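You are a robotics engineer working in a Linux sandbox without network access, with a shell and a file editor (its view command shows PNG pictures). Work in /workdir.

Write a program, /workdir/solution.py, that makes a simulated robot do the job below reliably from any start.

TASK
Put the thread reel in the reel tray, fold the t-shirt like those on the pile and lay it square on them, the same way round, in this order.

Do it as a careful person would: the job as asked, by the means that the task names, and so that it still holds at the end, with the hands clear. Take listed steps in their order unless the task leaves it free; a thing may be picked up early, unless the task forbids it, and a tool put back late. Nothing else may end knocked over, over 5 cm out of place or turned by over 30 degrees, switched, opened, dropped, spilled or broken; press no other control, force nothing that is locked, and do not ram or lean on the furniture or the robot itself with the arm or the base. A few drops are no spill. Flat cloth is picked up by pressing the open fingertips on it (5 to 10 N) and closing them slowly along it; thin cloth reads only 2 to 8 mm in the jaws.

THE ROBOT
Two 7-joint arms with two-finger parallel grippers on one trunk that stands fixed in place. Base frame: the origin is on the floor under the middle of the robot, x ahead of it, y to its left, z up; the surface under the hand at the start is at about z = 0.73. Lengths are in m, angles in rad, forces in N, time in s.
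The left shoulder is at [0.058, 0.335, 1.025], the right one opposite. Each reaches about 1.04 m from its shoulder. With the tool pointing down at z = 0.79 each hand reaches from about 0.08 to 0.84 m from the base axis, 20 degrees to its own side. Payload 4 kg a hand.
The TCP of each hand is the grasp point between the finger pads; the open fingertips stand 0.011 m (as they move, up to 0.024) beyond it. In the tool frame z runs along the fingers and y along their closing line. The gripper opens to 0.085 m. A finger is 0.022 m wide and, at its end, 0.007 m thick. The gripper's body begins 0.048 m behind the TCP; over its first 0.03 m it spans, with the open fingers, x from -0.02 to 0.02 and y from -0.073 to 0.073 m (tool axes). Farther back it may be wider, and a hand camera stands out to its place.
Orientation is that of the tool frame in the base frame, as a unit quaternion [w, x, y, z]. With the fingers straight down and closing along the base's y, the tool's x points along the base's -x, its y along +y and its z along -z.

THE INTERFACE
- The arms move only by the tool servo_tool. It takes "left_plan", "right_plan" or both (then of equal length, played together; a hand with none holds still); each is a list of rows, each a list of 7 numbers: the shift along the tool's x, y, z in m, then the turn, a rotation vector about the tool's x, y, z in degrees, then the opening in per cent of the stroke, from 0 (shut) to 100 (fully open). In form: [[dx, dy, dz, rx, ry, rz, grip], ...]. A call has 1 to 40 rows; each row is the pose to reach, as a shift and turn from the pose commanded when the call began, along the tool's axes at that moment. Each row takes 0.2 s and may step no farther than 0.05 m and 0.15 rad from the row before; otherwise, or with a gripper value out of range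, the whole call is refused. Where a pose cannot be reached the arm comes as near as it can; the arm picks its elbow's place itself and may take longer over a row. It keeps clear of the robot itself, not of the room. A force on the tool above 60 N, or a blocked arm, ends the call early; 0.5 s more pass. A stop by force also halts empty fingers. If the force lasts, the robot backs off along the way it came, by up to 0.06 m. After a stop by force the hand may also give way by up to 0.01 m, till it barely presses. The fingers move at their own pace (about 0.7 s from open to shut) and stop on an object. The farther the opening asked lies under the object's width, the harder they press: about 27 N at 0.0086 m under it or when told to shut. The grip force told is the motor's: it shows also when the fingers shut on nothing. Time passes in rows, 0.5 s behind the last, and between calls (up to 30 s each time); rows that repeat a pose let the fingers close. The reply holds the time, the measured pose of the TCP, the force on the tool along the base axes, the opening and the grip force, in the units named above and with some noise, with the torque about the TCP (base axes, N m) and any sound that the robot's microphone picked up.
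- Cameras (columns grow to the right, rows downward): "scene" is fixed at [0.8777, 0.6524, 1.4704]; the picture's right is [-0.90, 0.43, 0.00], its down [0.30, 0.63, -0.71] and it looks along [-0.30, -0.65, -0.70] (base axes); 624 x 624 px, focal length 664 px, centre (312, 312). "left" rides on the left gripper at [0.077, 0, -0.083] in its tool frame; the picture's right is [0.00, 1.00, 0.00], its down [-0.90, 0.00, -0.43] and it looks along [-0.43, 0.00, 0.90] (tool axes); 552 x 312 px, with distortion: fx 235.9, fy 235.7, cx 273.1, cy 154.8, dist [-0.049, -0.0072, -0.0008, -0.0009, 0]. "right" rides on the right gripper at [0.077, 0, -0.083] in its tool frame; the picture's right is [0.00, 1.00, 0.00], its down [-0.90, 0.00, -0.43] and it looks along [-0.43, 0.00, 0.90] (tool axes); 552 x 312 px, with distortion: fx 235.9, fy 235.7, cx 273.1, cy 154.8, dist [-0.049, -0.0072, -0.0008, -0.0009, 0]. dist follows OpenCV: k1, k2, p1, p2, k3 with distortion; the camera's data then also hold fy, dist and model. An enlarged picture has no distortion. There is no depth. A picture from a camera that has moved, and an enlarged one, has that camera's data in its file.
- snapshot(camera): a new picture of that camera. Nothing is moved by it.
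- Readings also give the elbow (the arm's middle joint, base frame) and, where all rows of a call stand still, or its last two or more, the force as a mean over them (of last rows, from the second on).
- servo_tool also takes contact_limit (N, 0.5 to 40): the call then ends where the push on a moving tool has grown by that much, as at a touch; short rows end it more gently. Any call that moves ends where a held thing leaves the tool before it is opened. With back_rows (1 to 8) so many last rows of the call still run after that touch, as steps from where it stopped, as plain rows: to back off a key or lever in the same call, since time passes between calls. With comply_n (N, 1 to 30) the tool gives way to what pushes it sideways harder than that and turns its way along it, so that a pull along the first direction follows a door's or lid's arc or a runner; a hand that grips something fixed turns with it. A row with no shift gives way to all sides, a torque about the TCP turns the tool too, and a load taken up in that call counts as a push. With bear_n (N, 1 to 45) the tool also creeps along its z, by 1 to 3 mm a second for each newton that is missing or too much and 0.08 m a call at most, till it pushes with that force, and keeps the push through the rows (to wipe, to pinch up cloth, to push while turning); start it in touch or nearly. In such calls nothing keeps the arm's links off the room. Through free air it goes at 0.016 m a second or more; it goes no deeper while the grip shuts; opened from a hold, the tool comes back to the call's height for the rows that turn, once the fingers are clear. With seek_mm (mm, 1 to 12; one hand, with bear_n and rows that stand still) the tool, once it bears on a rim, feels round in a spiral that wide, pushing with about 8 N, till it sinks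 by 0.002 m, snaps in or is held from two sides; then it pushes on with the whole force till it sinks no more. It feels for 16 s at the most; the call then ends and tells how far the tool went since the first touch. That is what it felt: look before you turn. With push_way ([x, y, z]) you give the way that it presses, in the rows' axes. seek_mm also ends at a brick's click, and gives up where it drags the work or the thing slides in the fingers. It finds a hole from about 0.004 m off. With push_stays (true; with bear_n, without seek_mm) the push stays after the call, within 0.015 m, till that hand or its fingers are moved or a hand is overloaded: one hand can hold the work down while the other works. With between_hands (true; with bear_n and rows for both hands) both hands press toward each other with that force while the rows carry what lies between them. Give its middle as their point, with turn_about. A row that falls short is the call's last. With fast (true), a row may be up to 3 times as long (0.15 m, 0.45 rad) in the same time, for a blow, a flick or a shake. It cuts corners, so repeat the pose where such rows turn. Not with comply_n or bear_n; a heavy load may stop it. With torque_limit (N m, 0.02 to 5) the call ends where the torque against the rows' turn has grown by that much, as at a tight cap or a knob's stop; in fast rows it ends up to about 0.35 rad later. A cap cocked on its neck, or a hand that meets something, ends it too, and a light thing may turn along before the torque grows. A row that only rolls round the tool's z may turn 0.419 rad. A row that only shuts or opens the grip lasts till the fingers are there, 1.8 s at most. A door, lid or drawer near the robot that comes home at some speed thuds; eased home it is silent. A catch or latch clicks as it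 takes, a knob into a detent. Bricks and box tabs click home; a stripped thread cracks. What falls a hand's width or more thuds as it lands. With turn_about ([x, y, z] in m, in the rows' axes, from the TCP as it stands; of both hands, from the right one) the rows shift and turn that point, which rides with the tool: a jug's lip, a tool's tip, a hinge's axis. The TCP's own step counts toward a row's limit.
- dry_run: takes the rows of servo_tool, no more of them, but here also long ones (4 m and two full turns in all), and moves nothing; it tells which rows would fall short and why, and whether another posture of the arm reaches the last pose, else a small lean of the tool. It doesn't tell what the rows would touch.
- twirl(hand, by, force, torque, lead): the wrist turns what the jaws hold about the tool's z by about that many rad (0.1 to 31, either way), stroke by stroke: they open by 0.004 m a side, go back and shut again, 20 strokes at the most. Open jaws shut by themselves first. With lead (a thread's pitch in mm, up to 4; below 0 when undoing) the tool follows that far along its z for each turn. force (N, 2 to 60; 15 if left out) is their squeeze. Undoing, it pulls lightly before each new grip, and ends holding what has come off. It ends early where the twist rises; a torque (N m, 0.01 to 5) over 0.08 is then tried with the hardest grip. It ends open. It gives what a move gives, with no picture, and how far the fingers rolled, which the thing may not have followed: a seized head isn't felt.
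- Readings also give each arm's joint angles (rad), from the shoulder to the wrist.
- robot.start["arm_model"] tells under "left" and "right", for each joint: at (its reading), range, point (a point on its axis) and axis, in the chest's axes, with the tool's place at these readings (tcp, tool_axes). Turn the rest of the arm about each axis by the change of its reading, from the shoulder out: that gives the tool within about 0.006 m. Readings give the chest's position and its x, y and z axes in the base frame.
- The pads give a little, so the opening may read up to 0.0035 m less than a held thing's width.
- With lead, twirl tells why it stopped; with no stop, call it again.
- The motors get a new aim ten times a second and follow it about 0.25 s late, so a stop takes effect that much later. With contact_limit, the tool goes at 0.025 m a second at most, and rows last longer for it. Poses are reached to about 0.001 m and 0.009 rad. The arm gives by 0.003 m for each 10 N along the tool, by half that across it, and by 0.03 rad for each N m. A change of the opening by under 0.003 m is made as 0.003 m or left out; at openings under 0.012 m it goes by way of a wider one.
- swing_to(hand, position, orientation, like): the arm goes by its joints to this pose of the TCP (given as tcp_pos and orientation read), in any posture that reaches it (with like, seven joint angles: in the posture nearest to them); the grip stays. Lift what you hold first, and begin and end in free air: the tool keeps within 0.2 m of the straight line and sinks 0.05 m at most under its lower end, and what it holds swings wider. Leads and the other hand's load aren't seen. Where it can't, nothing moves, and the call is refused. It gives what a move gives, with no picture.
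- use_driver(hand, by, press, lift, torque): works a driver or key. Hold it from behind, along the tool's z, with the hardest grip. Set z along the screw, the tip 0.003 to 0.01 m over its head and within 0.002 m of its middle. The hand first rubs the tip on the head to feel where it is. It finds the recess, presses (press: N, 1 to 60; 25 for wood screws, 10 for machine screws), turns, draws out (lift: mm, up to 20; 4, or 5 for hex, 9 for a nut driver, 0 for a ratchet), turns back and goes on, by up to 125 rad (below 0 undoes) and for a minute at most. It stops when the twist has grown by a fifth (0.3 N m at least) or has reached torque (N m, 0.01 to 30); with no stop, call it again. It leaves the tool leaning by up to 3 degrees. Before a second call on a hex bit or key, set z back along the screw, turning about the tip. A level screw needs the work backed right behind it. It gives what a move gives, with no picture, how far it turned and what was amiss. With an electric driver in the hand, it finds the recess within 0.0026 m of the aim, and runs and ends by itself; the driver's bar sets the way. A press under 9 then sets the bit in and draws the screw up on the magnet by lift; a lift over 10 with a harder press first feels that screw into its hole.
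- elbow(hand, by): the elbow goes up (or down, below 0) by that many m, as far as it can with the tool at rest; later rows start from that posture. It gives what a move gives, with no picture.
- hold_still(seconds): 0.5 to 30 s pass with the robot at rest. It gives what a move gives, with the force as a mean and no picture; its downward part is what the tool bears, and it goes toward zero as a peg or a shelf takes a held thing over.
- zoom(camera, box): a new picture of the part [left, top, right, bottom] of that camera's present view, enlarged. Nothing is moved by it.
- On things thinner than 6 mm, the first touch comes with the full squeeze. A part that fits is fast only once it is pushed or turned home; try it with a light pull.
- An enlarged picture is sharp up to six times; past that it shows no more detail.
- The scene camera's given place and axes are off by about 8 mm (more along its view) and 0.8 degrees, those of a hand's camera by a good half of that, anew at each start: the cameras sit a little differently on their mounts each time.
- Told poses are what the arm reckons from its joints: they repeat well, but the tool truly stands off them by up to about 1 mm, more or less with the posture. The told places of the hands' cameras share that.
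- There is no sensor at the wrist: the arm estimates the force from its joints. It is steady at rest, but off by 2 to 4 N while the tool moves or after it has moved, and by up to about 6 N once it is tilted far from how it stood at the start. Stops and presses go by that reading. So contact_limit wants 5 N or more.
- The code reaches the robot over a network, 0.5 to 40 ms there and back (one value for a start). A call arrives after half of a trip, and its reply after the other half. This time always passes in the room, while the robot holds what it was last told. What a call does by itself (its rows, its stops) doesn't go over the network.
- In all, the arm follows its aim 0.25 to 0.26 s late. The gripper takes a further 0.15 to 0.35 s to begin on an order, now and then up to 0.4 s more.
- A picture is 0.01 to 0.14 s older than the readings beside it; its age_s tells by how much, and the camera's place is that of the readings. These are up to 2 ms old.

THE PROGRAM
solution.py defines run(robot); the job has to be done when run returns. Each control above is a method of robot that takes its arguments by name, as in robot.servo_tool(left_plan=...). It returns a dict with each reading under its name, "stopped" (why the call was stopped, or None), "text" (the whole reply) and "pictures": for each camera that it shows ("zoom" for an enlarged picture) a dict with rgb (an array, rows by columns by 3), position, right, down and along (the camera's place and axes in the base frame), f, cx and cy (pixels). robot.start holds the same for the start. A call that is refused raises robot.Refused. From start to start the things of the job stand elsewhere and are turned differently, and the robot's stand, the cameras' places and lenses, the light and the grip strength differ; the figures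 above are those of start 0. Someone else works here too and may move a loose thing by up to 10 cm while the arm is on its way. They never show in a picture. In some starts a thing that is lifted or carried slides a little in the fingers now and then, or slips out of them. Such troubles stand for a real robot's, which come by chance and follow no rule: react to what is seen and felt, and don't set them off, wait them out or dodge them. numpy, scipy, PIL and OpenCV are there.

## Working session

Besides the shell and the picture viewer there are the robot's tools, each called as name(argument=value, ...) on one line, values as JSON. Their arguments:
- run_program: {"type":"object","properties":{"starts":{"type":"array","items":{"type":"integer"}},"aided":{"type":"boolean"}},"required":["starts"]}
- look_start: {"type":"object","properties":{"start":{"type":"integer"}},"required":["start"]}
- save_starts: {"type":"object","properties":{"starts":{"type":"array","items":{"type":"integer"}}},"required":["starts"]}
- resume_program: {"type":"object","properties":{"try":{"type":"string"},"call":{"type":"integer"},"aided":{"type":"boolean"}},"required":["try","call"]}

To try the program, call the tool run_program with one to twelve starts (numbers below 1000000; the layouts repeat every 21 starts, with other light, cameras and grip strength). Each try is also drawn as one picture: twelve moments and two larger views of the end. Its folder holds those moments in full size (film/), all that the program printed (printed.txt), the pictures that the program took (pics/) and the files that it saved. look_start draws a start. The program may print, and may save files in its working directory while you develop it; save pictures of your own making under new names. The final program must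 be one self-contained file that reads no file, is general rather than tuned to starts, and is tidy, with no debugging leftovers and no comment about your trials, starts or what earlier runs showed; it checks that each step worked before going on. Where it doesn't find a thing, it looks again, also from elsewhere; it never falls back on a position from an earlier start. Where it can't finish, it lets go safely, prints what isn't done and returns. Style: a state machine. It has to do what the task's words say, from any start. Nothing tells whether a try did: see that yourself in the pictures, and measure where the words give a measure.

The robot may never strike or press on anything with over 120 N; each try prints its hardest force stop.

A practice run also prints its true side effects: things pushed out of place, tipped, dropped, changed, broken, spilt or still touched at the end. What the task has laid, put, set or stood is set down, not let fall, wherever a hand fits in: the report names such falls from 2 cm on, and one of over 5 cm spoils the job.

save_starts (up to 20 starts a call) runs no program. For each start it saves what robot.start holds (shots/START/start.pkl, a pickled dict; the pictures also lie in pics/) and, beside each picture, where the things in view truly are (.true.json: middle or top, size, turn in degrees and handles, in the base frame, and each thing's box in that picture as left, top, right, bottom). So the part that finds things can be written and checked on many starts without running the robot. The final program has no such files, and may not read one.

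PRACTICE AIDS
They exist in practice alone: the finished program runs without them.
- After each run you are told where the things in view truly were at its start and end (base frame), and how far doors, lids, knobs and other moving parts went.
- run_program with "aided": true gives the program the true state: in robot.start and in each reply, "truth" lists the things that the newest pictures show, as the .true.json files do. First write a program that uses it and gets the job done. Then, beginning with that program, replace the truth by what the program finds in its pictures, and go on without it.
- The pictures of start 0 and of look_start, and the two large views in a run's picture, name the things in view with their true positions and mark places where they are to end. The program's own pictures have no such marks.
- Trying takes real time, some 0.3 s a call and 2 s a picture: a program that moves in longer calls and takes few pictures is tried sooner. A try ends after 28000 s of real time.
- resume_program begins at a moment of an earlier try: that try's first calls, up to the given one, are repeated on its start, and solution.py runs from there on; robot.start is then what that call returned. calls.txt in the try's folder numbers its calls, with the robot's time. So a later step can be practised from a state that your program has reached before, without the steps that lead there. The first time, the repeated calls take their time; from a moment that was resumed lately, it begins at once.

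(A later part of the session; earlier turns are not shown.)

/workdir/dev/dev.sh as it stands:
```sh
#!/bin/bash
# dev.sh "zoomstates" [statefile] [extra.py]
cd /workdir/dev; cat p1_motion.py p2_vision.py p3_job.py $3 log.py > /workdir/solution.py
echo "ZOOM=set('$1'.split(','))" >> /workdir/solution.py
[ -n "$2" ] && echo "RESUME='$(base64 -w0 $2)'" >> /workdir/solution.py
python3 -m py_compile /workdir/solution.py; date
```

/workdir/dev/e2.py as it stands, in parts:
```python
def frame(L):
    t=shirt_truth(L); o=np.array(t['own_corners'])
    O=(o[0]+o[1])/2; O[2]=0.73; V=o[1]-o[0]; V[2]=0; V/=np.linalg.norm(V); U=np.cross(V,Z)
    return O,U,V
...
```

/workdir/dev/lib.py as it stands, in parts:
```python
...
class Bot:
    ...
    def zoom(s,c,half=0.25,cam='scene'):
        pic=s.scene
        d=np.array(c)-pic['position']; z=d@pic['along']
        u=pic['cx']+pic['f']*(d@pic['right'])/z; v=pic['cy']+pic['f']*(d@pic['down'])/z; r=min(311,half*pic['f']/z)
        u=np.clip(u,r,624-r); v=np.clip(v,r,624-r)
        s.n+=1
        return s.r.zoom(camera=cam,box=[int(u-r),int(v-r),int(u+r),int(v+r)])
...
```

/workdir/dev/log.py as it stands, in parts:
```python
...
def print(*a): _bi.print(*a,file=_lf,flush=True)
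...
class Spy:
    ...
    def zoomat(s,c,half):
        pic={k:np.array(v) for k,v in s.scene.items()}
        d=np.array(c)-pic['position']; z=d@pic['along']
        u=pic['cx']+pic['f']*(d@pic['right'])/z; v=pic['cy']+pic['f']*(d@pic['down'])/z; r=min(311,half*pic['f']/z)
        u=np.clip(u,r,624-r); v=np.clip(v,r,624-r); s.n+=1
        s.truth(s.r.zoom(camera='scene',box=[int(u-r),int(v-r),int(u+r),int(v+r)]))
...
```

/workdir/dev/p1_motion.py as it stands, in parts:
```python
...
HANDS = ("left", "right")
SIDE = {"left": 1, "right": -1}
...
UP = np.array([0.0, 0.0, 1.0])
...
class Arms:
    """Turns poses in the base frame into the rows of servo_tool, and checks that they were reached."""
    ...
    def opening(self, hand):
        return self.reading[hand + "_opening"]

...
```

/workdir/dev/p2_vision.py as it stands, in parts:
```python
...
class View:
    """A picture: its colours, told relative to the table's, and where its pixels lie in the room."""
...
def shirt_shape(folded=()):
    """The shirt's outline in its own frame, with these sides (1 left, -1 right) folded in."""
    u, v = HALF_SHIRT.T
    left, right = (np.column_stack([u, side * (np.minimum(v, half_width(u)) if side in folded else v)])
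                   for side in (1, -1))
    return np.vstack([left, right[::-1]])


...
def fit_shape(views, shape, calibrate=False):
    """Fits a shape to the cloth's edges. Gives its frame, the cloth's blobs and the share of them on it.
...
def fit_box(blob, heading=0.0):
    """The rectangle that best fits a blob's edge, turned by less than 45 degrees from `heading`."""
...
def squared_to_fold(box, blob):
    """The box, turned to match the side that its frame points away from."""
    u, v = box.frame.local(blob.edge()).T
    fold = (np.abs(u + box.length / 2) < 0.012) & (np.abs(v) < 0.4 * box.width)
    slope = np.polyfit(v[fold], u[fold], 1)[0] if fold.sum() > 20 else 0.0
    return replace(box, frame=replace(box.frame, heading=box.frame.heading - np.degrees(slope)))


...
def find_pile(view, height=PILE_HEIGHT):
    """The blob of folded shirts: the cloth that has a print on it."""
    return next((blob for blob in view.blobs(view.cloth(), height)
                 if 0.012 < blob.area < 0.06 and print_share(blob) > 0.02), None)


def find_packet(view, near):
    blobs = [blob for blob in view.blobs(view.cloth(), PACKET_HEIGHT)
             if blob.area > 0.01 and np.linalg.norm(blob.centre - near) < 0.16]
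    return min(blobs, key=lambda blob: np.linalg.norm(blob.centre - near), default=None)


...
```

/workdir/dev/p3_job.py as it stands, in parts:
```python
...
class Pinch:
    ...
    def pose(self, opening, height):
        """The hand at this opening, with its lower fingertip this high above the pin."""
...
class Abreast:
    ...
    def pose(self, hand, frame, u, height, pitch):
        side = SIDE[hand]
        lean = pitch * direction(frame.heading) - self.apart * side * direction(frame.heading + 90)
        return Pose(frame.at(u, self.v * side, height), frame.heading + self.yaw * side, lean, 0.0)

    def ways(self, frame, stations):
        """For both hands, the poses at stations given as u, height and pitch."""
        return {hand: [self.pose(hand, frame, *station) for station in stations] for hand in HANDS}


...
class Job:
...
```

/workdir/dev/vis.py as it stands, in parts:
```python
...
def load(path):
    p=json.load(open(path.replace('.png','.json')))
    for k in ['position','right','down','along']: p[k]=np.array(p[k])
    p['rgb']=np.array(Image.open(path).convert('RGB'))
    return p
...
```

run_program(starts=[41,71,64,65,67,72,73,75,76,78,80,81], aided=false)

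```text
start 41: the program ran to its end; ended at 195 s after 77 calls; force stops 0; side effects: none; picture: runs/035_start41/film.png
truly, at the start (base frame, m): thread reel middle [0.534, 0.456, 0.751], turned 99.0 degrees; reel tray top [0.695, -0.164, 0.734], turned -78.0 degrees; yellow t-shirt middle [0.521, 0.137, 0.732], its own corners (two of the hem, then the upper outer ends) [[0.328, 0.018, 0.732], [0.351, 0.286, 0.735], [0.626, 0.337, 0.733], [0.59, -0.079, 0.733]], the middle of its top edge [0.681, 0.123, 0.732], 100% lying open; folded yellow t-shirt middle [0.444, -0.233, 0.76], turned -80.0 degrees; folded yellow t-shirt middle [0.444, -0.236, 0.74], turned -83.0 degrees; reel tray middle [0.695, -0.164, 0.741], turned -78.0 degrees
truly, at the end (base frame, m): thread reel middle [0.695, -0.165, 0.755], turned 46.0 degrees; reel tray top [0.695, -0.164, 0.734], turned -78.0 degrees; yellow t-shirt middle [0.445, -0.236, 0.781], its own corners (two of the hem, then the upper outer ends) [[0.526, -0.191, 0.781], [0.521, -0.233, 0.781], [0.459, -0.195, 0.78], [0.464, -0.262, 0.784]], the middle of its top edge [0.522, -0.216, 0.776], 28% lying open; folded yellow t-shirt middle [0.444, -0.233, 0.76], turned -80.0 degrees; folded yellow t-shirt middle [0.444, -0.236, 0.74], turned -83.0 degrees; reel tray middle [0.695, -0.164, 0.741], turned -78.0 degrees

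start 71: the program ran to its end; ended at 193 s after 77 calls; force stops 0; side effects: none; picture: runs/035_start71/film.png
truly, at the start (base frame, m): thread reel middle [0.497, 0.279, 0.751], turned -117.0 degrees; reel tray top [0.768, -0.257, 0.734], turned -114.0 degrees; yellow t-shirt middle [0.5, 0.008, 0.732], its own corners (two of the hem, then the upper outer ends) [[0.318, -0.128, 0.732], [0.317, 0.141, 0.735], [0.586, 0.218, 0.733], [0.589, -0.2, 0.733]], the middle of its top edge [0.66, 0.009, 0.732], 100% lying open; folded yellow t-shirt middle [0.51, -0.329, 0.76], turned -94.0 degrees; folded yellow t-shirt middle [0.506, -0.341, 0.74], turned -97.0 degrees; reel tray middle [0.768, -0.257, 0.741], turned -114.0 degrees
truly, at the end (base frame, m): thread reel middle [0.766, -0.258, 0.755], turned -164.0 degrees; reel tray top [0.768, -0.257, 0.734], turned -114.0 degrees; yellow t-shirt middle [0.496, -0.325, 0.782], its own corners (two of the hem, then the upper outer ends) [[0.583, -0.309, 0.788], [0.572, -0.344, 0.781], [0.526, -0.298, 0.779], [0.504, -0.361, 0.784]], the middle of its top edge [0.576, -0.332, 0.776], 27% lying open; folded yellow t-shirt middle [0.51, -0.329, 0.76], turned -94.0 degrees; folded yellow t-shirt middle [0.506, -0.341, 0.74], turned -97.0 degrees; reel tray middle [0.768, -0.257, 0.741], turned -114.0 degrees

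start 64: the program ran to its end; ended at 192 s after 77 calls; force stops 0; side effects: none; picture: runs/035_start64/film.png
truly, at the start (base frame, m): thread reel middle [0.593, 0.219, 0.751], turned -170.0 degrees; reel tray top [0.762, -0.257, 0.734], turned -81.0 degrees; yellow t-shirt middle [0.56, 0.018, 0.732], its own corners (two of the hem, then the upper outer ends) [[0.372, -0.11, 0.732], [0.383, 0.159, 0.735], [0.655, 0.223, 0.733], [0.639, -0.194, 0.733]], the middle of its top edge [0.72, 0.012, 0.732], 100% lying open; folded yellow t-shirt middle [0.491, -0.312, 0.76], turned -98.0 degrees; folded yellow t-shirt middle [0.486, -0.327, 0.74], turned -100.0 degrees; reel tray middle [0.762, -0.257, 0.741], turned -81.0 degrees
truly, at the end (base frame, m): thread reel middle [0.761, -0.258, 0.755], turned 151.0 degrees; reel tray top [0.762, -0.257, 0.734], turned -81.0 degrees; yellow t-shirt middle [0.486, -0.309, 0.781], its own corners (two of the hem, then the upper outer ends) [[0.573, -0.295, 0.78], [0.56, -0.331, 0.779], [0.51, -0.274, 0.779], [0.49, -0.341, 0.784]], the middle of its top edge [0.564, -0.325, 0.782], 28% lying open; folded yellow t-shirt middle [0.491, -0.312, 0.76], turned -98.0 degrees; folded yellow t-shirt middle [0.486, -0.327, 0.74], turned -100.0 degrees; reel tray middle [0.762, -0.257, 0.741], turned -81.0 degrees

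start 65: the program ran to its end; ended at 198 s after 77 calls; force stops 0; side effects: none; picture: runs/035_start65/film.png
truly, at the start (base frame, m): thread reel middle [0.719, 0.209, 0.751], turned -9.0 degrees; reel tray top [0.732, -0.276, 0.734], turned -101.0 degrees; yellow t-shirt middle [0.567, 0.022, 0.732], its own corners (two of the hem, then the upper outer ends) [[0.39, -0.119, 0.732], [0.38, 0.15, 0.735], [0.647, 0.234, 0.733], [0.662, -0.184, 0.733]], the middle of its top edge [0.727, 0.028, 0.732], 100% lying open; folded yellow t-shirt middle [0.495, -0.325, 0.76], turned -85.0 degrees; folded yellow t-shirt middle [0.495, -0.331, 0.74], turned -88.0 degrees; reel tray middle [0.732, -0.276, 0.741], turned -101.0 degrees
truly, at the end (base frame, m): thread reel middle [0.73, -0.276, 0.755], turned -44.0 degrees; reel tray top [0.732, -0.276, 0.734], turned -101.0 degrees; yellow t-shirt middle [0.494, -0.327, 0.781], its own corners (two of the hem, then the upper outer ends) [[0.581, -0.295, 0.781], [0.583, -0.343, 0.789], [0.508, -0.287, 0.78], [0.501, -0.353, 0.781]], the middle of its top edge [0.571, -0.32, 0.777], 29% lying open; folded yellow t-shirt middle [0.495, -0.325, 0.76], turned -85.0 degrees; folded yellow t-shirt middle [0.495, -0.331, 0.74], turned -88.0 degrees; reel tray middle [0.732, -0.276, 0.741], turned -101.0 degrees

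start 67: the program ran to its end; ended at 204 s after 92 calls; force stops 0; side effects: none; picture: runs/035_start67/film.png
truly, at the start (base frame, m): thread reel middle [0.728, 0.343, 0.751], turned -120.0 degrees; reel tray top [0.761, -0.196, 0.734], turned -68.0 degrees; yellow t-shirt middle [0.553, 0.117, 0.732], its own corners (two of the hem, then the upper outer ends) [[0.368, -0.015, 0.732], [0.373, 0.254, 0.735], [0.644, 0.324, 0.733], [0.637, -0.094, 0.733]], the middle of its top edge [0.713, 0.114, 0.732], 100% lying open; folded yellow t-shirt middle [0.49, -0.229, 0.76], turned -90.0 degrees; folded yellow t-shirt middle [0.487, -0.239, 0.74], turned -92.0 degrees; reel tray middle [0.761, -0.196, 0.741], turned -68.0 degrees
truly, at the end (base frame, m): thread reel middle [0.761, -0.198, 0.755], turned -165.0 degrees; reel tray top [0.761, -0.196, 0.734], turned -68.0 degrees; yellow t-shirt middle [0.493, -0.23, 0.782], its own corners (two of the hem, then the upper outer ends) [[0.568, -0.213, 0.789], [0.57, -0.243, 0.782], [0.515, -0.191, 0.78], [0.511, -0.261, 0.784]], the middle of its top edge [0.576, -0.231, 0.784], 27% lying open; folded yellow t-shirt middle [0.49, -0.229, 0.76], turned -90.0 degrees; folded yellow t-shirt middle [0.487, -0.239, 0.74], turned -92.0 degrees; reel tray middle [0.761, -0.196, 0.741], turned -68.0 degrees
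PLACE_REEL: a hand did not get to its place

start 72: the program ran to its end; ended at 194 s after 79 calls; force stops 0; side effects: none; picture: runs/035_start72/film.png
truly, at the start (base frame, m): thread reel middle [0.73, 0.382, 0.751], turned -82.0 degrees; reel tray top [0.746, -0.232, 0.734], turned -111.0 degrees; yellow t-shirt middle [0.582, 0.06, 0.732], its own corners (two of the hem, then the upper outer ends) [[0.396, -0.07, 0.732], [0.403, 0.199, 0.735], [0.675, 0.266, 0.733], [0.663, -0.152, 0.733]], the middle of its top edge [0.742, 0.055, 0.732], 100% lying open; folded yellow t-shirt middle [0.508, -0.269, 0.76], turned -105.0 degrees; folded yellow t-shirt middle [0.502, -0.285, 0.74], turned -108.0 degrees
truly, at the end (base frame, m): thread reel middle [0.744, -0.23, 0.755], turned -125.0 degrees; reel tray top [0.746, -0.232, 0.734], turned -111.0 degrees; yellow t-shirt middle [0.507, -0.267, 0.781], its own corners (two of the hem, then the upper outer ends) [[0.597, -0.268, 0.78], [0.583, -0.308, 0.78], [0.534, -0.238, 0.78], [0.506, -0.299, 0.783]], the middle of its top edge [0.581, -0.294, 0.777], 29% lying open; folded yellow t-shirt middle [0.508, -0.269, 0.76], turned -105.0 degrees; folded yellow t-shirt middle [0.502, -0.285, 0.74], turned -108.0 degrees; reel tray middle [0.746, -0.232, 0.741], turned -111.0 degrees

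start 73: the program ran to its end; ended at 206 s after 77 calls; force stops 0; side effects: none; picture: runs/035_start73/film.png
truly, at the start (base frame, m): thread reel middle [0.555, 0.255, 0.751], turned -90.0 degrees; reel tray top [0.736, -0.347, 0.734], turned -69.0 degrees; yellow t-shirt middle [0.62, -0.037, 0.732], its own corners (two of the hem, then the upper outer ends) [[0.437, -0.171, 0.732], [0.438, 0.098, 0.735], [0.708, 0.172, 0.733], [0.707, -0.246, 0.733]], the middle of its top edge [0.78, -0.037, 0.732], 100% lying open; folded yellow t-shirt middle [0.476, -0.368, 0.76], turned -90.0 degrees; folded yellow t-shirt middle [0.473, -0.378, 0.74], turned -92.0 degrees; reel tray middle [0.736, -0.347, 0.741], turned -69.0 degrees
truly, at the end (base frame, m): thread reel middle [0.736, -0.349, 0.755], turned -145.0 degrees; reel tray top [0.736, -0.347, 0.734], turned -69.0 degrees; yellow t-shirt middle [0.461, -0.366, 0.782], its own corners (two of the hem, then the upper outer ends) [[0.541, -0.34, 0.782], [0.532, -0.379, 0.78], [0.485, -0.326, 0.78], [0.474, -0.395, 0.784]], the middle of its top edge [0.544, -0.364, 0.783], 28% lying open; folded yellow t-shirt middle [0.476, -0.368, 0.76], turned -90.0 degrees; folded yellow t-shirt middle [0.473, -0.378, 0.74], turned -92.0 degrees; reel tray middle [0.736, -0.347, 0.741], turned -69.0 degrees

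start 75: the program ran to its end; ended at 191 s after 77 calls; force stops 0; side effects: none; picture: runs/035_start75/film.png
truly, at the start (base frame, m): thread reel middle [0.697, 0.264, 0.751], turned -77.0 degrees; reel tray top [0.765, -0.26, 0.734], turned -57.0 degrees; yellow t-shirt middle [0.558, 0.01, 0.732], its own corners (two of the hem, then the upper outer ends) [[0.379, -0.13, 0.732], [0.372, 0.139, 0.735], [0.639, 0.221, 0.733], [0.651, -0.197, 0.733]], the middle of its top edge [0.718, 0.014, 0.732], 100% lying open; folded yellow t-shirt middle [0.554, -0.326, 0.76], turned -95.0 degrees; folded yellow t-shirt middle [0.55, -0.339, 0.74], turned -97.0 degrees; reel tray middle [0.765, -0.26, 0.741], turned -57.0 degrees
truly, at the end (base frame, m): thread reel middle [0.765, -0.259, 0.755], turned -114.0 degrees; reel tray top [0.765, -0.26, 0.734], turned -57.0 degrees; yellow t-shirt middle [0.551, -0.324, 0.782], its own corners (two of the hem, then the upper outer ends) [[0.634, -0.318, 0.781], [0.623, -0.35, 0.779], [0.58, -0.291, 0.78], [0.557, -0.357, 0.784]], the middle of its top edge [0.632, -0.335, 0.777], 27% lying open; folded yellow t-shirt middle [0.554, -0.326, 0.76], turned -95.0 degrees; folded yellow t-shirt middle [0.55, -0.339, 0.74], turned -97.0 degrees; reel tray middle [0.765, -0.26, 0.741], turned -57.0 degrees

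start 76: the program ran to its end; ended at 191 s after 83 calls; force stops 0; side effects: none; picture: runs/035_start76/film.png
truly, at the start (base frame, m): thread reel middle [0.72, 0.295, 0.751], turned -6.0 degrees; reel tray top [0.706, -0.118, 0.734], turned -115.0 degrees; yellow t-shirt middle [0.516, 0.14, 0.732], its own corners (two of the hem, then the upper outer ends) [[0.333, 0.005, 0.732], [0.334, 0.274, 0.735], [0.604, 0.349, 0.733], [0.603, -0.069, 0.733]], the middle of its top edge [0.676, 0.14, 0.732], 100% lying open; folded yellow t-shirt middle [0.448, -0.153, 0.76], turned -90.0 degrees; folded yellow t-shirt middle [0.445, -0.163, 0.74], turned -93.0 degrees; reel tray middle [0.706, -0.118, 0.741], turned -115.0 degrees
truly, at the end (base frame, m): thread reel middle [0.705, -0.117, 0.755], turned -38.0 degrees; reel tray top [0.706, -0.118, 0.734], turned -115.0 degrees; yellow t-shirt middle [0.438, -0.153, 0.781], its own corners (two of the hem, then the upper outer ends) [[0.517, -0.132, 0.792], [0.518, -0.174, 0.779], [0.456, -0.115, 0.78], [0.451, -0.182, 0.783]], the middle of its top edge [0.52, -0.153, 0.78], 28% lying open; folded yellow t-shirt middle [0.448, -0.153, 0.76], turned -90.0 degrees; folded yellow t-shirt middle [0.445, -0.163, 0.74], turned -93.0 degrees; reel tray middle [0.706, -0.118, 0.741], turned -115.0 degrees

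start 78: the program ran to its end; ended at 191 s after 77 calls; force stops 0; side effects: none; picture: runs/035_start78/film.png
truly, at the start (base frame, m): thread reel middle [0.523, 0.304, 0.751], turned 66.0 degrees; reel tray top [0.725, -0.153, 0.734], turned -96.0 degrees; yellow t-shirt middle [0.566, 0.09, 0.732], its own corners (two of the hem, then the upper outer ends) [[0.383, -0.045, 0.732], [0.384, 0.224, 0.735], [0.654, 0.299, 0.733], [0.653, -0.119, 0.733]], the middle of its top edge [0.726, 0.09, 0.732], 100% lying open; folded yellow t-shirt middle [0.493, -0.236, 0.76], turned -84.0 degrees; folded yellow t-shirt middle [0.493, -0.242, 0.74], turned -87.0 degrees; reel tray middle [0.725, -0.153, 0.741], turned -96.0 degrees
truly, at the end (base frame, m): thread reel middle [0.724, -0.152, 0.755], turned 27.0 degrees; reel tray top [0.725, -0.153, 0.734], turned -96.0 degrees; yellow t-shirt middle [0.493, -0.231, 0.781], its own corners (two of the hem, then the upper outer ends) [[0.574, -0.199, 0.78], [0.577, -0.256, 0.78], [0.51, -0.191, 0.779], [0.508, -0.263, 0.782]], the middle of its top edge [0.575, -0.23, 0.777], 29% lying open; folded yellow t-shirt middle [0.493, -0.236, 0.76], turned -84.0 degrees; folded yellow t-shirt middle [0.493, -0.242, 0.74], turned -87.0 degrees; reel tray middle [0.725, -0.153, 0.741], turned -96.0 degrees

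start 80: the program ran to its end; ended at 190 s after 77 calls; force stops 0; side effects: none; picture: runs/035_start80/film.png
truly, at the start (base frame, m): thread reel middle [0.578, 0.318, 0.751], turned 144.0 degrees; reel tray top [0.751, -0.178, 0.734], turned -95.0 degrees; yellow t-shirt middle [0.566, 0.04, 0.732], its own corners (two of the hem, then the upper outer ends) [[0.383, -0.095, 0.732], [0.384, 0.174, 0.735], [0.653, 0.249, 0.733], [0.653, -0.169, 0.733]], the middle of its top edge [0.726, 0.04, 0.732], 100% lying open; folded yellow t-shirt middle [0.504, -0.273, 0.76], turned -93.0 degrees; folded yellow t-shirt middle [0.5, -0.285, 0.74], turned -95.0 degrees; reel tray middle [0.751, -0.178, 0.741], turned -95.0 degrees
truly, at the end (base frame, m): thread reel middle [0.752, -0.179, 0.755], turned 105.0 degrees; reel tray top [0.751, -0.178, 0.734], turned -95.0 degrees; yellow t-shirt middle [0.503, -0.269, 0.781], its own corners (two of the hem, then the upper outer ends) [[0.591, -0.255, 0.786], [0.583, -0.297, 0.78], [0.521, -0.238, 0.779], [0.505, -0.303, 0.782]], the middle of its top edge [0.577, -0.28, 0.776], 28% lying open; folded yellow t-shirt middle [0.504, -0.273, 0.76], turned -93.0 degrees; folded yellow t-shirt middle [0.5, -0.285, 0.74], turned -95.0 degrees; reel tray middle [0.751, -0.178, 0.741], turned -95.0 degrees

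start 81: the program ran to its end; ended at 231 s after 98 calls; force stops 0; side effects: none; picture: runs/035_start81/film.png
truly, at the start (base frame, m): thread reel middle [0.514, 0.198, 0.751], turned -167.0 degrees; reel tray top [0.761, -0.265, 0.734], turned -76.0 degrees; yellow t-shirt middle [0.559, 0.017, 0.732], its own corners (two of the hem, then the upper outer ends) [[0.387, -0.13, 0.732], [0.367, 0.138, 0.735], [0.631, 0.232, 0.733], [0.661, -0.185, 0.733]], the middle of its top edge [0.719, 0.029, 0.732], 100% lying open; folded yellow t-shirt middle [0.544, -0.329, 0.76], turned -105.0 degrees; folded yellow t-shirt middle [0.539, -0.344, 0.74], turned -107.0 degrees
truly, at the end (base frame, m): thread reel middle [0.76, -0.266, 0.755], turned 150.0 degrees; reel tray top [0.761, -0.265, 0.734], turned -76.0 degrees; yellow t-shirt middle [0.553, -0.324, 0.783], its own corners (two of the hem, then the upper outer ends) [[0.623, -0.313, 0.778], [0.598, -0.355, 0.779], [0.573, -0.293, 0.779], [0.574, -0.352, 0.784]], the middle of its top edge [0.634, -0.36, 0.758], 30% lying open; folded yellow t-shirt middle [0.544, -0.329, 0.76], turned -105.0 degrees; folded yellow t-shirt middle [0.539, -0.344, 0.74], turned -107.0 degrees; reel tray middle [0.761, -0.265, 0.741], turned -76.0 degrees
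FOLD_SIDE: a move was stopped: stopped in row 20 (left hand): the held thing left the tool; the commanded pose is now the measured one
LIFT_PACKET: a hand has no good hold on the cloth
```

```bash
cd /workdir/dev && cat > ends2.py <<'E'
import sys,glob
from PIL import Image, ImageDraw
# ends2.py 035 : last hand picture, and the pile in the last film frame
import json, numpy as np
rs=sorted(glob.glob(f'/workdir/runs/{sys.argv[1]}*')); H=250; T=[]
for d in rs:
    hs=sorted(glob.glob(d+'/pics/*right.png')); t=Image.new('RGB',(2*H,H))
    t.paste(Image.open(hs[-1]).convert('RGB').crop((171,20,381,230)).resize((H,H),Image.LANCZOS),(0,0))
    c=json.load(open(hs[-1][:-3]+'json')); s=json.load(open(d+'/pics/000_scene.json'))
    p,a=np.array(c['position']),np.array(c['along']); P=p+a*(0.78-p[2])/a[2]; P[0]+=0.03
    im=Image.open(sorted(glob.glob(d+'/film/*.png'))[-1]).convert('RGB'); k=im.size[0]/624
    q=P-s['position']; z=q@s['along']; u=s['cx']+s['f']*(q@s['right'])/z; v=s['cy']+s['f']*(q@s['down'])/z; r=0.15*s['f']/z
    t.paste(im.crop([int(k*w) for w in (u-r,v-r,u+r,v+r)]).resize((H,H),Image.LANCZOS),(H,0))
    ImageDraw.Draw(t).text((3,3),d.split('/')[-1],fill=(255,0,255)); T.append(t)
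W=Image.new('RGB',(6*H,H*((len(T)+2)//3)))
for i,t in enumerate(T): W.paste(t,(i%3*2*H,i//3*H))
W.save('/workdir/pics/s.jpg',quality=88); print(W.size)
E
python3 ends2.py 035
```

```text
(1500, 1000)
```

View /workdir/pics/s.jpg

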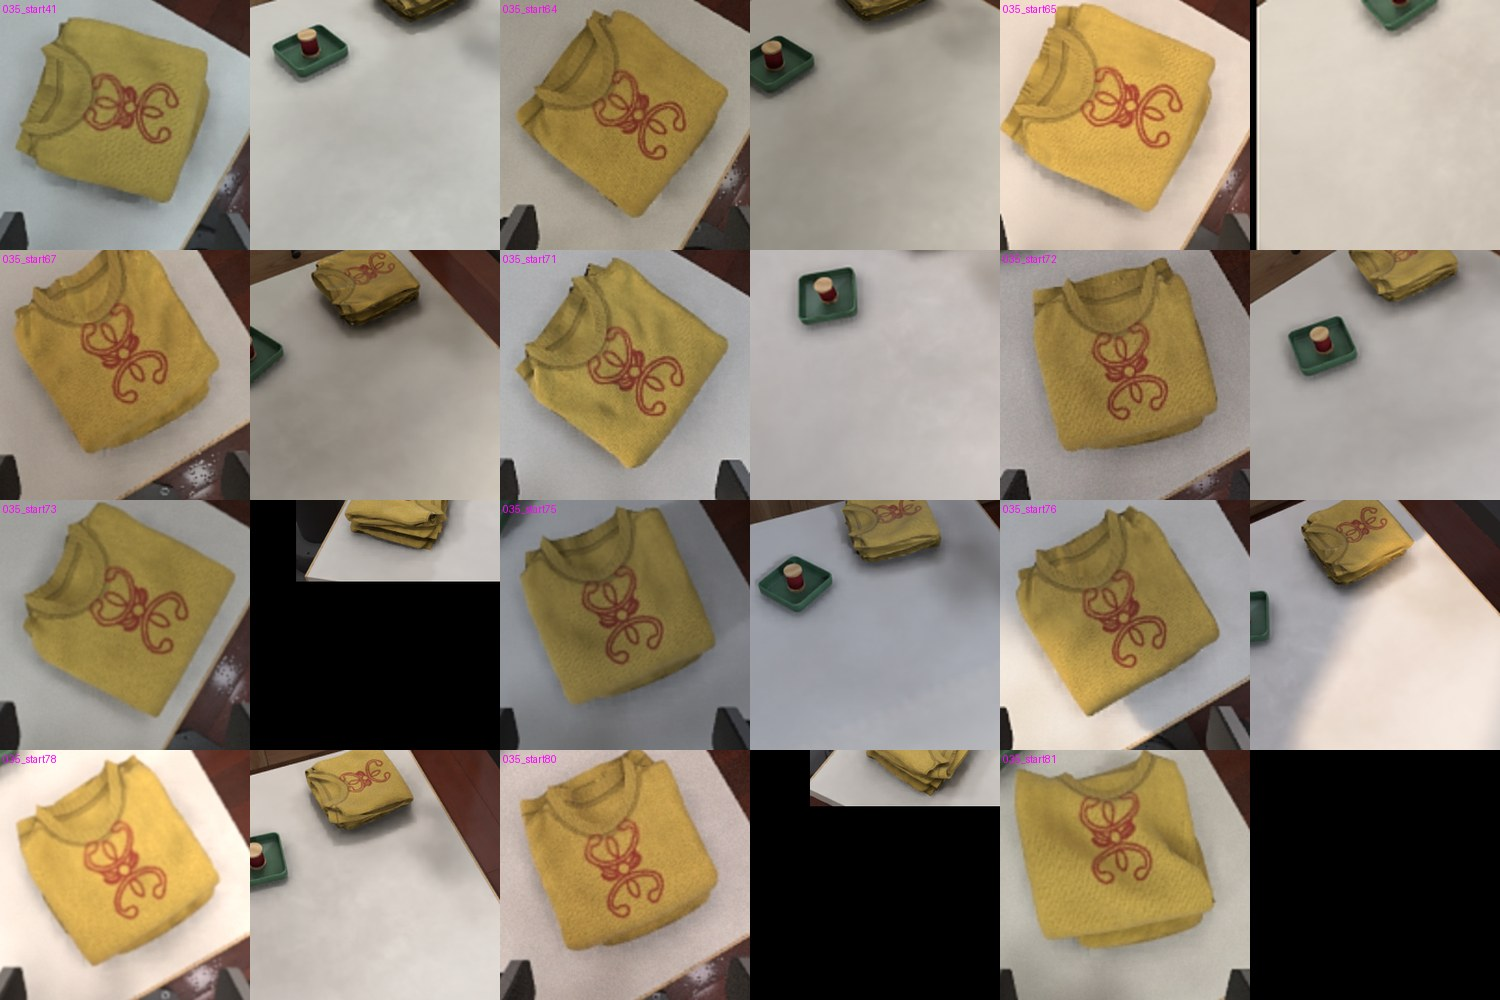

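```bash
cd /workdir/runs/035_start81 && cat calls.txt | sed -n 18,98p | sed 's/ s servo_tool//' | tr '\n' ';' && python3 -c "
from PIL import Image, ImageDraw
import glob
fs=sorted(glob.glob('pics/*right.png')+glob.glob('pics/*left.png'))[7:]
print(fs)
W=Image.new('RGB',(1500,300*((len(fs)+4)//5)))
for i,f in enumerate(fs):
    im=Image.open(f).convert('RGB').crop((146,0,406,260)).resize((300,300),Image.LANCZOS); ImageDraw.Draw(im).text((3,3),f,fill=(255,0,255))
    W.paste(im,(i%5*300,i//5*300))
W.save('/workdir/pics/s.jpg',quality=90)"
```

```text
18 34.1 s snapshot;19 36.9;20 36.9 s snapshot;21 41.2;22 43.1;23 50.4;24 55.3;25 56.8 s hold_still;26 57.5;27 59.7;28 61.0;29 62.3;30 63.0;31 66.0 s swing_to;32 66.7;33 70.5 s swing_to;34 73.6;35 73.6 s snapshot;36 76.7;37 78.6;38 86.0;39 90.5;40 91.7;41 93.4;42 94.3;43 97.5;44 99.4;45 99.4 s snapshot;46 102.5;47 104.3;48 106.2;49 113.5;50 116.0;51 121.1;52 122.2;53 124.0;54 124.9;55 127.4;56 129.9;57 129.9 s snapshot;58 132.4;59 132.4 s snapshot;60 137.8;61 138.9;62 140.4;63 147.1;64 148.2;65 150.7;66 150.7 s snapshot;67 153.1;68 153.1 s snapshot;69 155.2;70 156.7;71 158.7;72 161.8;73 163.3 s hold_still;74 165.9;75 167.2;76 168.5;77 169.4;78 174.2 s swing_to;79 174.9;80 178.4 s swing_to;81 180.6;82 180.6 s snapshot;83 183.1;84 183.1 s snapshot;85 185.8;86 187.3;87 189.2;88 196.5;89 201.3;90 205.8;91 211.2;92 212.6;93 215.1;94 219.2;95 220.9;96 229.4;97 231.3;98 231.3 s snapshot;['pics/025_right.png', 'pics/045_right.png', 'pics/059_right.png', 'pics/075_right.png', 'pics/077_right.png', 'pics/086_right.png', 'pics/088_right.png', 'pics/105_right.png', 'pics/107_right.png', 'pics/125_right.png']
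```

View /workdir/pics/s.jpg

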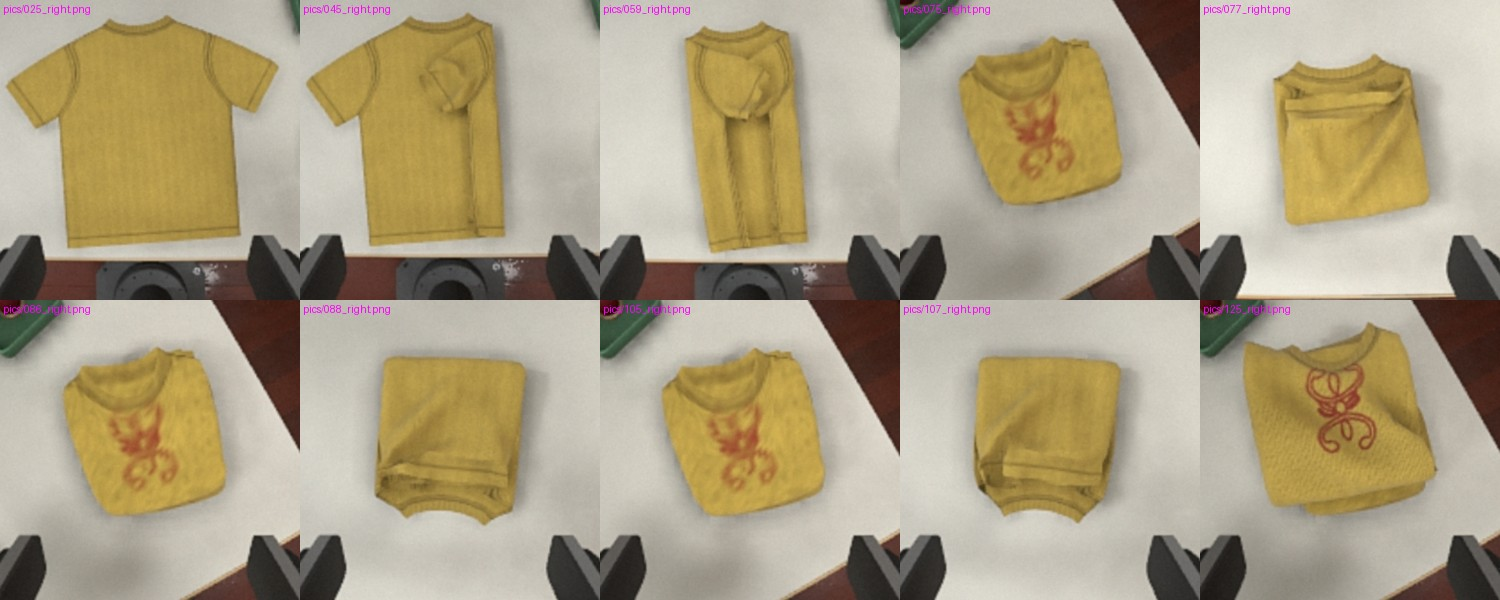

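View /workdir/runs/035_start81/film.png

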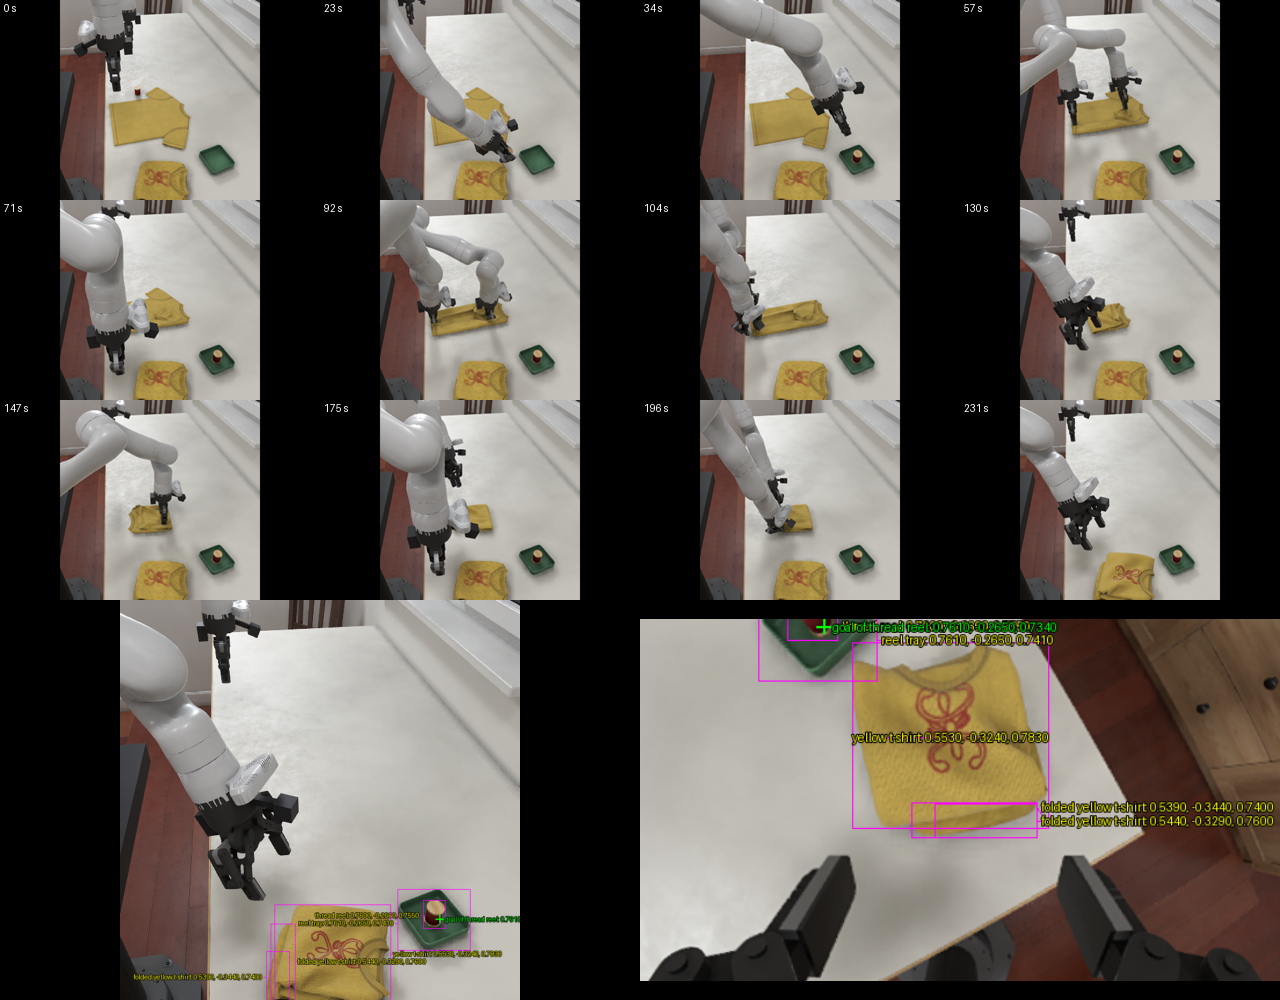

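```bash
cd /workdir/dev && cat > offl.py <<'E'
import sys,glob,json,numpy as np
from PIL import Image
G={}
exec(open('p1_motion.py').read()+open('p2_vision.py').read()+open('p3_job.py').read(),globals())
def load(f,mount=None,opening=0.085):
    p=json.load(open(f[:-3]+'json')); p['rgb']=np.array(Image.open(f).convert('RGB'))
    hand='left' if 'left' in f.split('/')[-1] else 'right'
    r,d,a=(np.array(p[k]) for k in('right','down','along')); s,c=np.sin(np.radians(25.4)),np.cos(np.radians(25.4))
    R=np.column_stack([-c*d-s*a,r,-s*d+c*a]); pos=np.array(p['position'])-R@[0.077,0,-0.083]
    return View(p,hand,(pos,R,opening),np.zeros(6) if mount is None else mount[hand])
def mounts(d):
    fs=[f for f in sorted(glob.glob(d+'/pics/*.png')) if 'scene' not in f][:4]
    vs=[load(f) for f in fs]; fit_shape(vs,shirt_shape(),True)
    return {v.hand:v.mount for v in vs}
E
cat > t5.py <<'E'
exec(open('offl.py').read())
import pickle
d='/workdir/runs/035_start81'; m=mounts(d)
pile=fit_box(find_pile(load(d+'/pics/105_right.png',m)))
for n,h in (('077',0),('088',-180),('107',-180)):
    b=find_packet(load(d+f'/pics/{n}_right.png',m),np.array([.55,0])); pk=squared_to_fold(fit_box(b,h),b); print(pk)
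print(pile)
enc=lambda v: ('F',v.x,v.y,v.heading) if isinstance(v,Frame) else ('B',enc(v.frame),v.length,v.width) if isinstance(v,Box) else v
sc=json.load(open(d+'/pics/000_scene.json'))
st=dict(mount=m,pile=enc(pile),packet=enc(pk),tray=np.array([.761,-.265]),steps_done=2)
pickle.dump(('lift_packet',st,{h:(UP,pk.frame.heading+180+220*SIDE[h],UP,0.0) for h in HANDS},sc),open('s81_88.pkl','wb'))
pickle.dump(('check_packet',st,{h:(UP,180*SIDE[h],UP,0.085) for h in HANDS},sc),open('s81_80.pkl','wb'))
E
python3 t5.py
cat > x8.py <<'E'


Job.pinch_abreast=lambda *a,**k: print([a[0].arms.opening(h) for h in HANDS])
_mv=Arms.move
def _move(a,ways,**k):
    r=a.robot
    if r.state=='smooth_top' and len(ways.get('right',[]))>3:
        parts=[{'right':ways['right'][:3]},{'right':ways['right'][3:]}]
    elif r.state=='lay_packet' and len(ways['right'])==6:
        parts=[{h:w[i:i+2] for h,w in ways.items()} for i in (0,2,4)]
    else: parts=[ways]
    for p in parts:
        _mv(a,p,**k)
        if r.state in('lift_packet','lay_packet','smooth_top') and 'right' in p:
            s=r.state; c=a.pose['right'].tip*[1,1,0]+[0,0.05*(s!='smooth_top'),0.82]; r.state='check_pile'; r.zoomat(c,0.17); r.state=s
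Arms.move=_move
E
./dev.sh "" s81_88.pkl x8.py; cd /workdir/runs; for s in 67 76 72; do echo; echo $s; sed -n 4,36p 035_start$s/calls.txt | sed 's/ s servo_tool//' | tr '\n' ';'; done
```

```text
Box(frame=Frame(x=np.float64(0.5345764580392594), y=np.float64(0.007171307901856245), heading=np.float64(8.761962185384403)), length=np.float64(0.17203028403689483), width=np.float64(0.16018798339330612))
Box(frame=Frame(x=np.float64(0.5506079493676057), y=np.float64(-0.00400745742088736), heading=np.float64(-181.57041603953053)), length=np.float64(0.1753327843629371), width=np.float64(0.15934001693477617))
Box(frame=Frame(x=np.float64(0.5545884252152475), y=np.float64(-0.0027442037195564177), heading=np.float64(-181.796565566047)), length=np.float64(0.17443231551434135), width=np.float64(0.15736063556545254))
Box(frame=Frame(x=np.float64(0.5390932330886193), y=np.float64(-0.32778793666822603), heading=np.float64(-16.75589754094748)), length=np.float64(0.16231682183581567), width=np.float64(0.15191082537742345))
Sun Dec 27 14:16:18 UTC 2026

67
4 9.5;5 12.3;6 12.3 s snapshot;7 13.8;8 15.6;9 16.7;10 20.5;11 22.0 s hold_still;12 25.6;13 27.7;14 29.0;15 30.2 s swing_to;16 30.9;17 39.7 s swing_to;18 41.7;19 41.7 s snapshot;20 43.6;21 47.1;22 47.1 s snapshot;23 48.7;24 50.6;25 51.8;26 53.7;27 53.7 s snapshot;28 55.4;29 57.7;30 59.2;31 60.3;32 61.9;33 61.9 s snapshot;34 64.9;35 64.9 s snapshot;36 69.3;
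76
4 8.6;5 11.1;6 11.1 s snapshot;7 12.7;8 14.8;9 15.9;10 19.2;11 19.3 s snapshot;12 20.9;13 23.2;14 24.9;15 26.0;16 30.0;17 32.6;18 32.6 s snapshot;19 35.2;20 35.2 s snapshot;21 38.8;22 40.7;23 48.1;24 52.6;25 53.8;26 55.6;27 56.5;28 59.4;29 61.5;30 61.5 s snapshot;31 65.0;32 66.9;33 74.2;34 78.8;35 79.9;36 81.7;
72
4 8.8;5 11.5;6 11.5 s snapshot;7 13.1;8 14.8;9 15.9;10 20.4;11 20.4 s snapshot;12 21.9;13 24.3;14 26.2;15 27.4;16 31.7;17 34.2;18 34.2 s snapshot;19 37.0;20 37.0 s snapshot;21 41.1;22 43.0;23 50.3;24 54.9;25 56.0;26 57.7;27 58.6;28 61.6;29 63.8;30 63.8 s snapshot;31 67.6;32 69.5;33 76.8;34 81.3;35 82.5;36 84.3;
```

resume_program(try="035_start81", call=88, aided=true)

```text
start 81: the program ran to its end; ended at 233 s after 24 calls; force stops 0; side effects: none; picture: runs/036_start81/film.png
truly, at the start (base frame, m): thread reel middle [0.514, 0.198, 0.751], turned -167.0 degrees; reel tray top [0.761, -0.265, 0.734], turned -76.0 degrees; yellow t-shirt middle [0.559, 0.017, 0.732], its own corners (two of the hem, then the upper outer ends) [[0.387, -0.13, 0.732], [0.367, 0.138, 0.735], [0.631, 0.232, 0.733], [0.661, -0.185, 0.733]], the middle of its top edge [0.719, 0.029, 0.732], 100% lying open; folded yellow t-shirt middle [0.544, -0.329, 0.76], turned -105.0 degrees; folded yellow t-shirt middle [0.539, -0.344, 0.74], turned -107.0 degrees
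truly, at the end (base frame, m): thread reel middle [0.76, -0.266, 0.755], turned 150.0 degrees; reel tray top [0.761, -0.265, 0.734], turned -76.0 degrees; yellow t-shirt middle [0.554, -0.325, 0.782], its own corners (two of the hem, then the upper outer ends) [[0.621, -0.315, 0.779], [0.598, -0.355, 0.779], [0.573, -0.294, 0.778], [0.577, -0.354, 0.785]], the middle of its top edge [0.634, -0.362, 0.757], 30% lying open; folded yellow t-shirt middle [0.544, -0.329, 0.76], turned -105.0 degrees; folded yellow t-shirt middle [0.539, -0.344, 0.74], turned -107.0 degrees; reel tray middle [0.761, -0.265, 0.741], turned -76.0 degrees
```

```bash
cd /workdir/runs/036_start81 && grep -v "T own" log.txt | sed 's/ q[-0-9.,]* E[0-9.]*//g' | cut -c1-170 && python3 -c "
from PIL import Image, ImageDraw
import glob
fs=sorted(glob.glob('pics/*zoom.png'))
W=Image.new('RGB',(1500,375*((len(fs)+3)//4)))
for i,f in enumerate(fs):
    im=Image.open(f).convert('RGB').resize((375,375),Image.LANCZOS); ImageDraw.Draw(im).text((3,3),f,fill=(255,0,255))
    W.paste(im,(i%4*375,i//4*375))
W.save('/workdir/pics/s.jpg',quality=88)"
```

```text
== lift_packet after call 0
[0.005, 0.0061]
[1] t=201 n15  | l [0.587 0.055 0.937] e3/0 F0 o4.7 | r [ 0.583 -0.063  0.935] e5/0 F-1 o4.7
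   JUDGE corners(89,81) [[26, 261], [-20, 416], [-88, 358], [-80, 271]] mid [-40. 326.] neck [-86. 317.] top 0.956 pile est [-5. -0.] -1.8
== lay_packet after call 2
[3] t=206 n20  | l [ 0.409 -0.234  0.937] e4/0 F0 o4.7 | r [ 0.379 -0.348  0.94 ] e1/1 F-1 o4.3
   JUDGE corners(89,81) [[-203, -46], [-99, -81], [-115, 81], [-192, 40]] mid [-152.   -2.] neck [-197.    0.] top 0.959 pile est [-5. -0.] -1.8
[5] t=208 n10  | l [ 0.458 -0.247  0.869] e4/0 F2 o4.7 | r [ 0.427 -0.36   0.872] e0/0 F-2 o4.3
   JUDGE corners(89,81) [[-154, -45], [-80, -80], [-80, 82], [-106, 77]] mid [-105.    8.] neck [-147.    1.] top 0.89 pile est [-5. -0.] -1.8
[7] t=211 n9  | l [ 0.546 -0.268  0.829] e4/1 F1 o4.7 | r [ 0.516 -0.383  0.831] e1/0 F-1 o4.3
   JUDGE corners(89,81) [[-90, -72], [9, -70], [6, 81], [-82, 87]] mid [-39.   7.] neck [-55.   2.] top 0.85 pile est [-5. -0.] -1.8
[9] t=212 n5  | l [ 0.574 -0.275  0.793] e3/0 F3 o4.7 | r [ 0.544 -0.39   0.796] e1/0 F1 o4.3
   JUDGE corners(89,81) [[-83, -72], [34, -69], [37, 79], [-73, 88]] mid [-21.   7.] neck [-24.   3.] top 0.814 pile est [-5. -0.] -1.8
[11] t=214 n1  | l [ 0.574 -0.275  0.793] e3/0 F1 o27.7 | r [ 0.544 -0.39   0.795] e1/0 F1 o27.7
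   JUDGE corners(89,81) [[-84, -71], [33, -68], [34, 79], [-72, 90]] mid [-22.   7.] neck [-19.   3.] top 0.821 pile est [-5. -0.] -1.8
[13] t=216 n9  | l [ 0.628 -0.289  0.857] e4/1 F-2 o27.7 | r [ 0.597 -0.403  0.86 ] e1/0 F-0 o27.7
   JUDGE corners(89,81) [[-72, -68], [79, -77], [106, 77], [-58, 92]] mid [14.  6.] neck [98. -9.] top 0.811 pile est [-5. -0.] -1.8
== smooth_top after call 14
[15] t=220 n18  | l [0.418 0.388 0.948] e3/1 F1 o85.3
[16] t=222 n6  | r [ 0.497 -0.315  0.87 ] e1/0 F-2 o85.3
   JUDGE corners(89,81) [[-72, -68], [79, -77], [106, 76], [-58, 92]] mid [14.  6.] neck [95. -9.] top 0.812 pile est [-5. -0.] -1.8
[18] t=227 n23  | r [ 0.626 -0.353  0.85 ] e1/0 F-0 o85.3
   JUDGE corners(89,81) [[-63, -77], [79, -77], [106, 76], [-58, 92]] mid [16.  3.] neck [95. -9.] top 0.81 pile est [-5. -0.] -1.8
[20] t=231 n17  | r [ 0.592 -0.343  0.84 ] e1/0 F-1 o85.3
   JUDGE corners(89,81) [[-63, -77], [79, -77], [106, 77], [-58, 92]] mid [16.  4.] neck [95. -9.] top 0.81 pile est [-5. -0.] -1.8
== check_pile after call 21
[22] t=233 n6  | r [ 0.476 -0.291  0.93 ] e0/0 F-0 o85.3
[23] snap right
   JUDGE corners(89,81) [[-63, -77], [79, -77], [106, 77], [-58, 92]] mid [16.  4.] neck [95. -9.] top 0.81 pile est [-5. -0.] -1.8
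   JUDGE corners(89,81) [[-63, -77], [79, -77], [106, 77], [-58, 92]] mid [16.  4.] neck [95. -9.] top 0.81 pile est [-5. -0.] -1.8
   print 0.090 [-0.017  0.059 -0.027  0.026]
   top [0.008 0.006] -0.5 0.171x0.167 extent [-0.081 -0.08 ] [0.109 0.091] over 0.021
```

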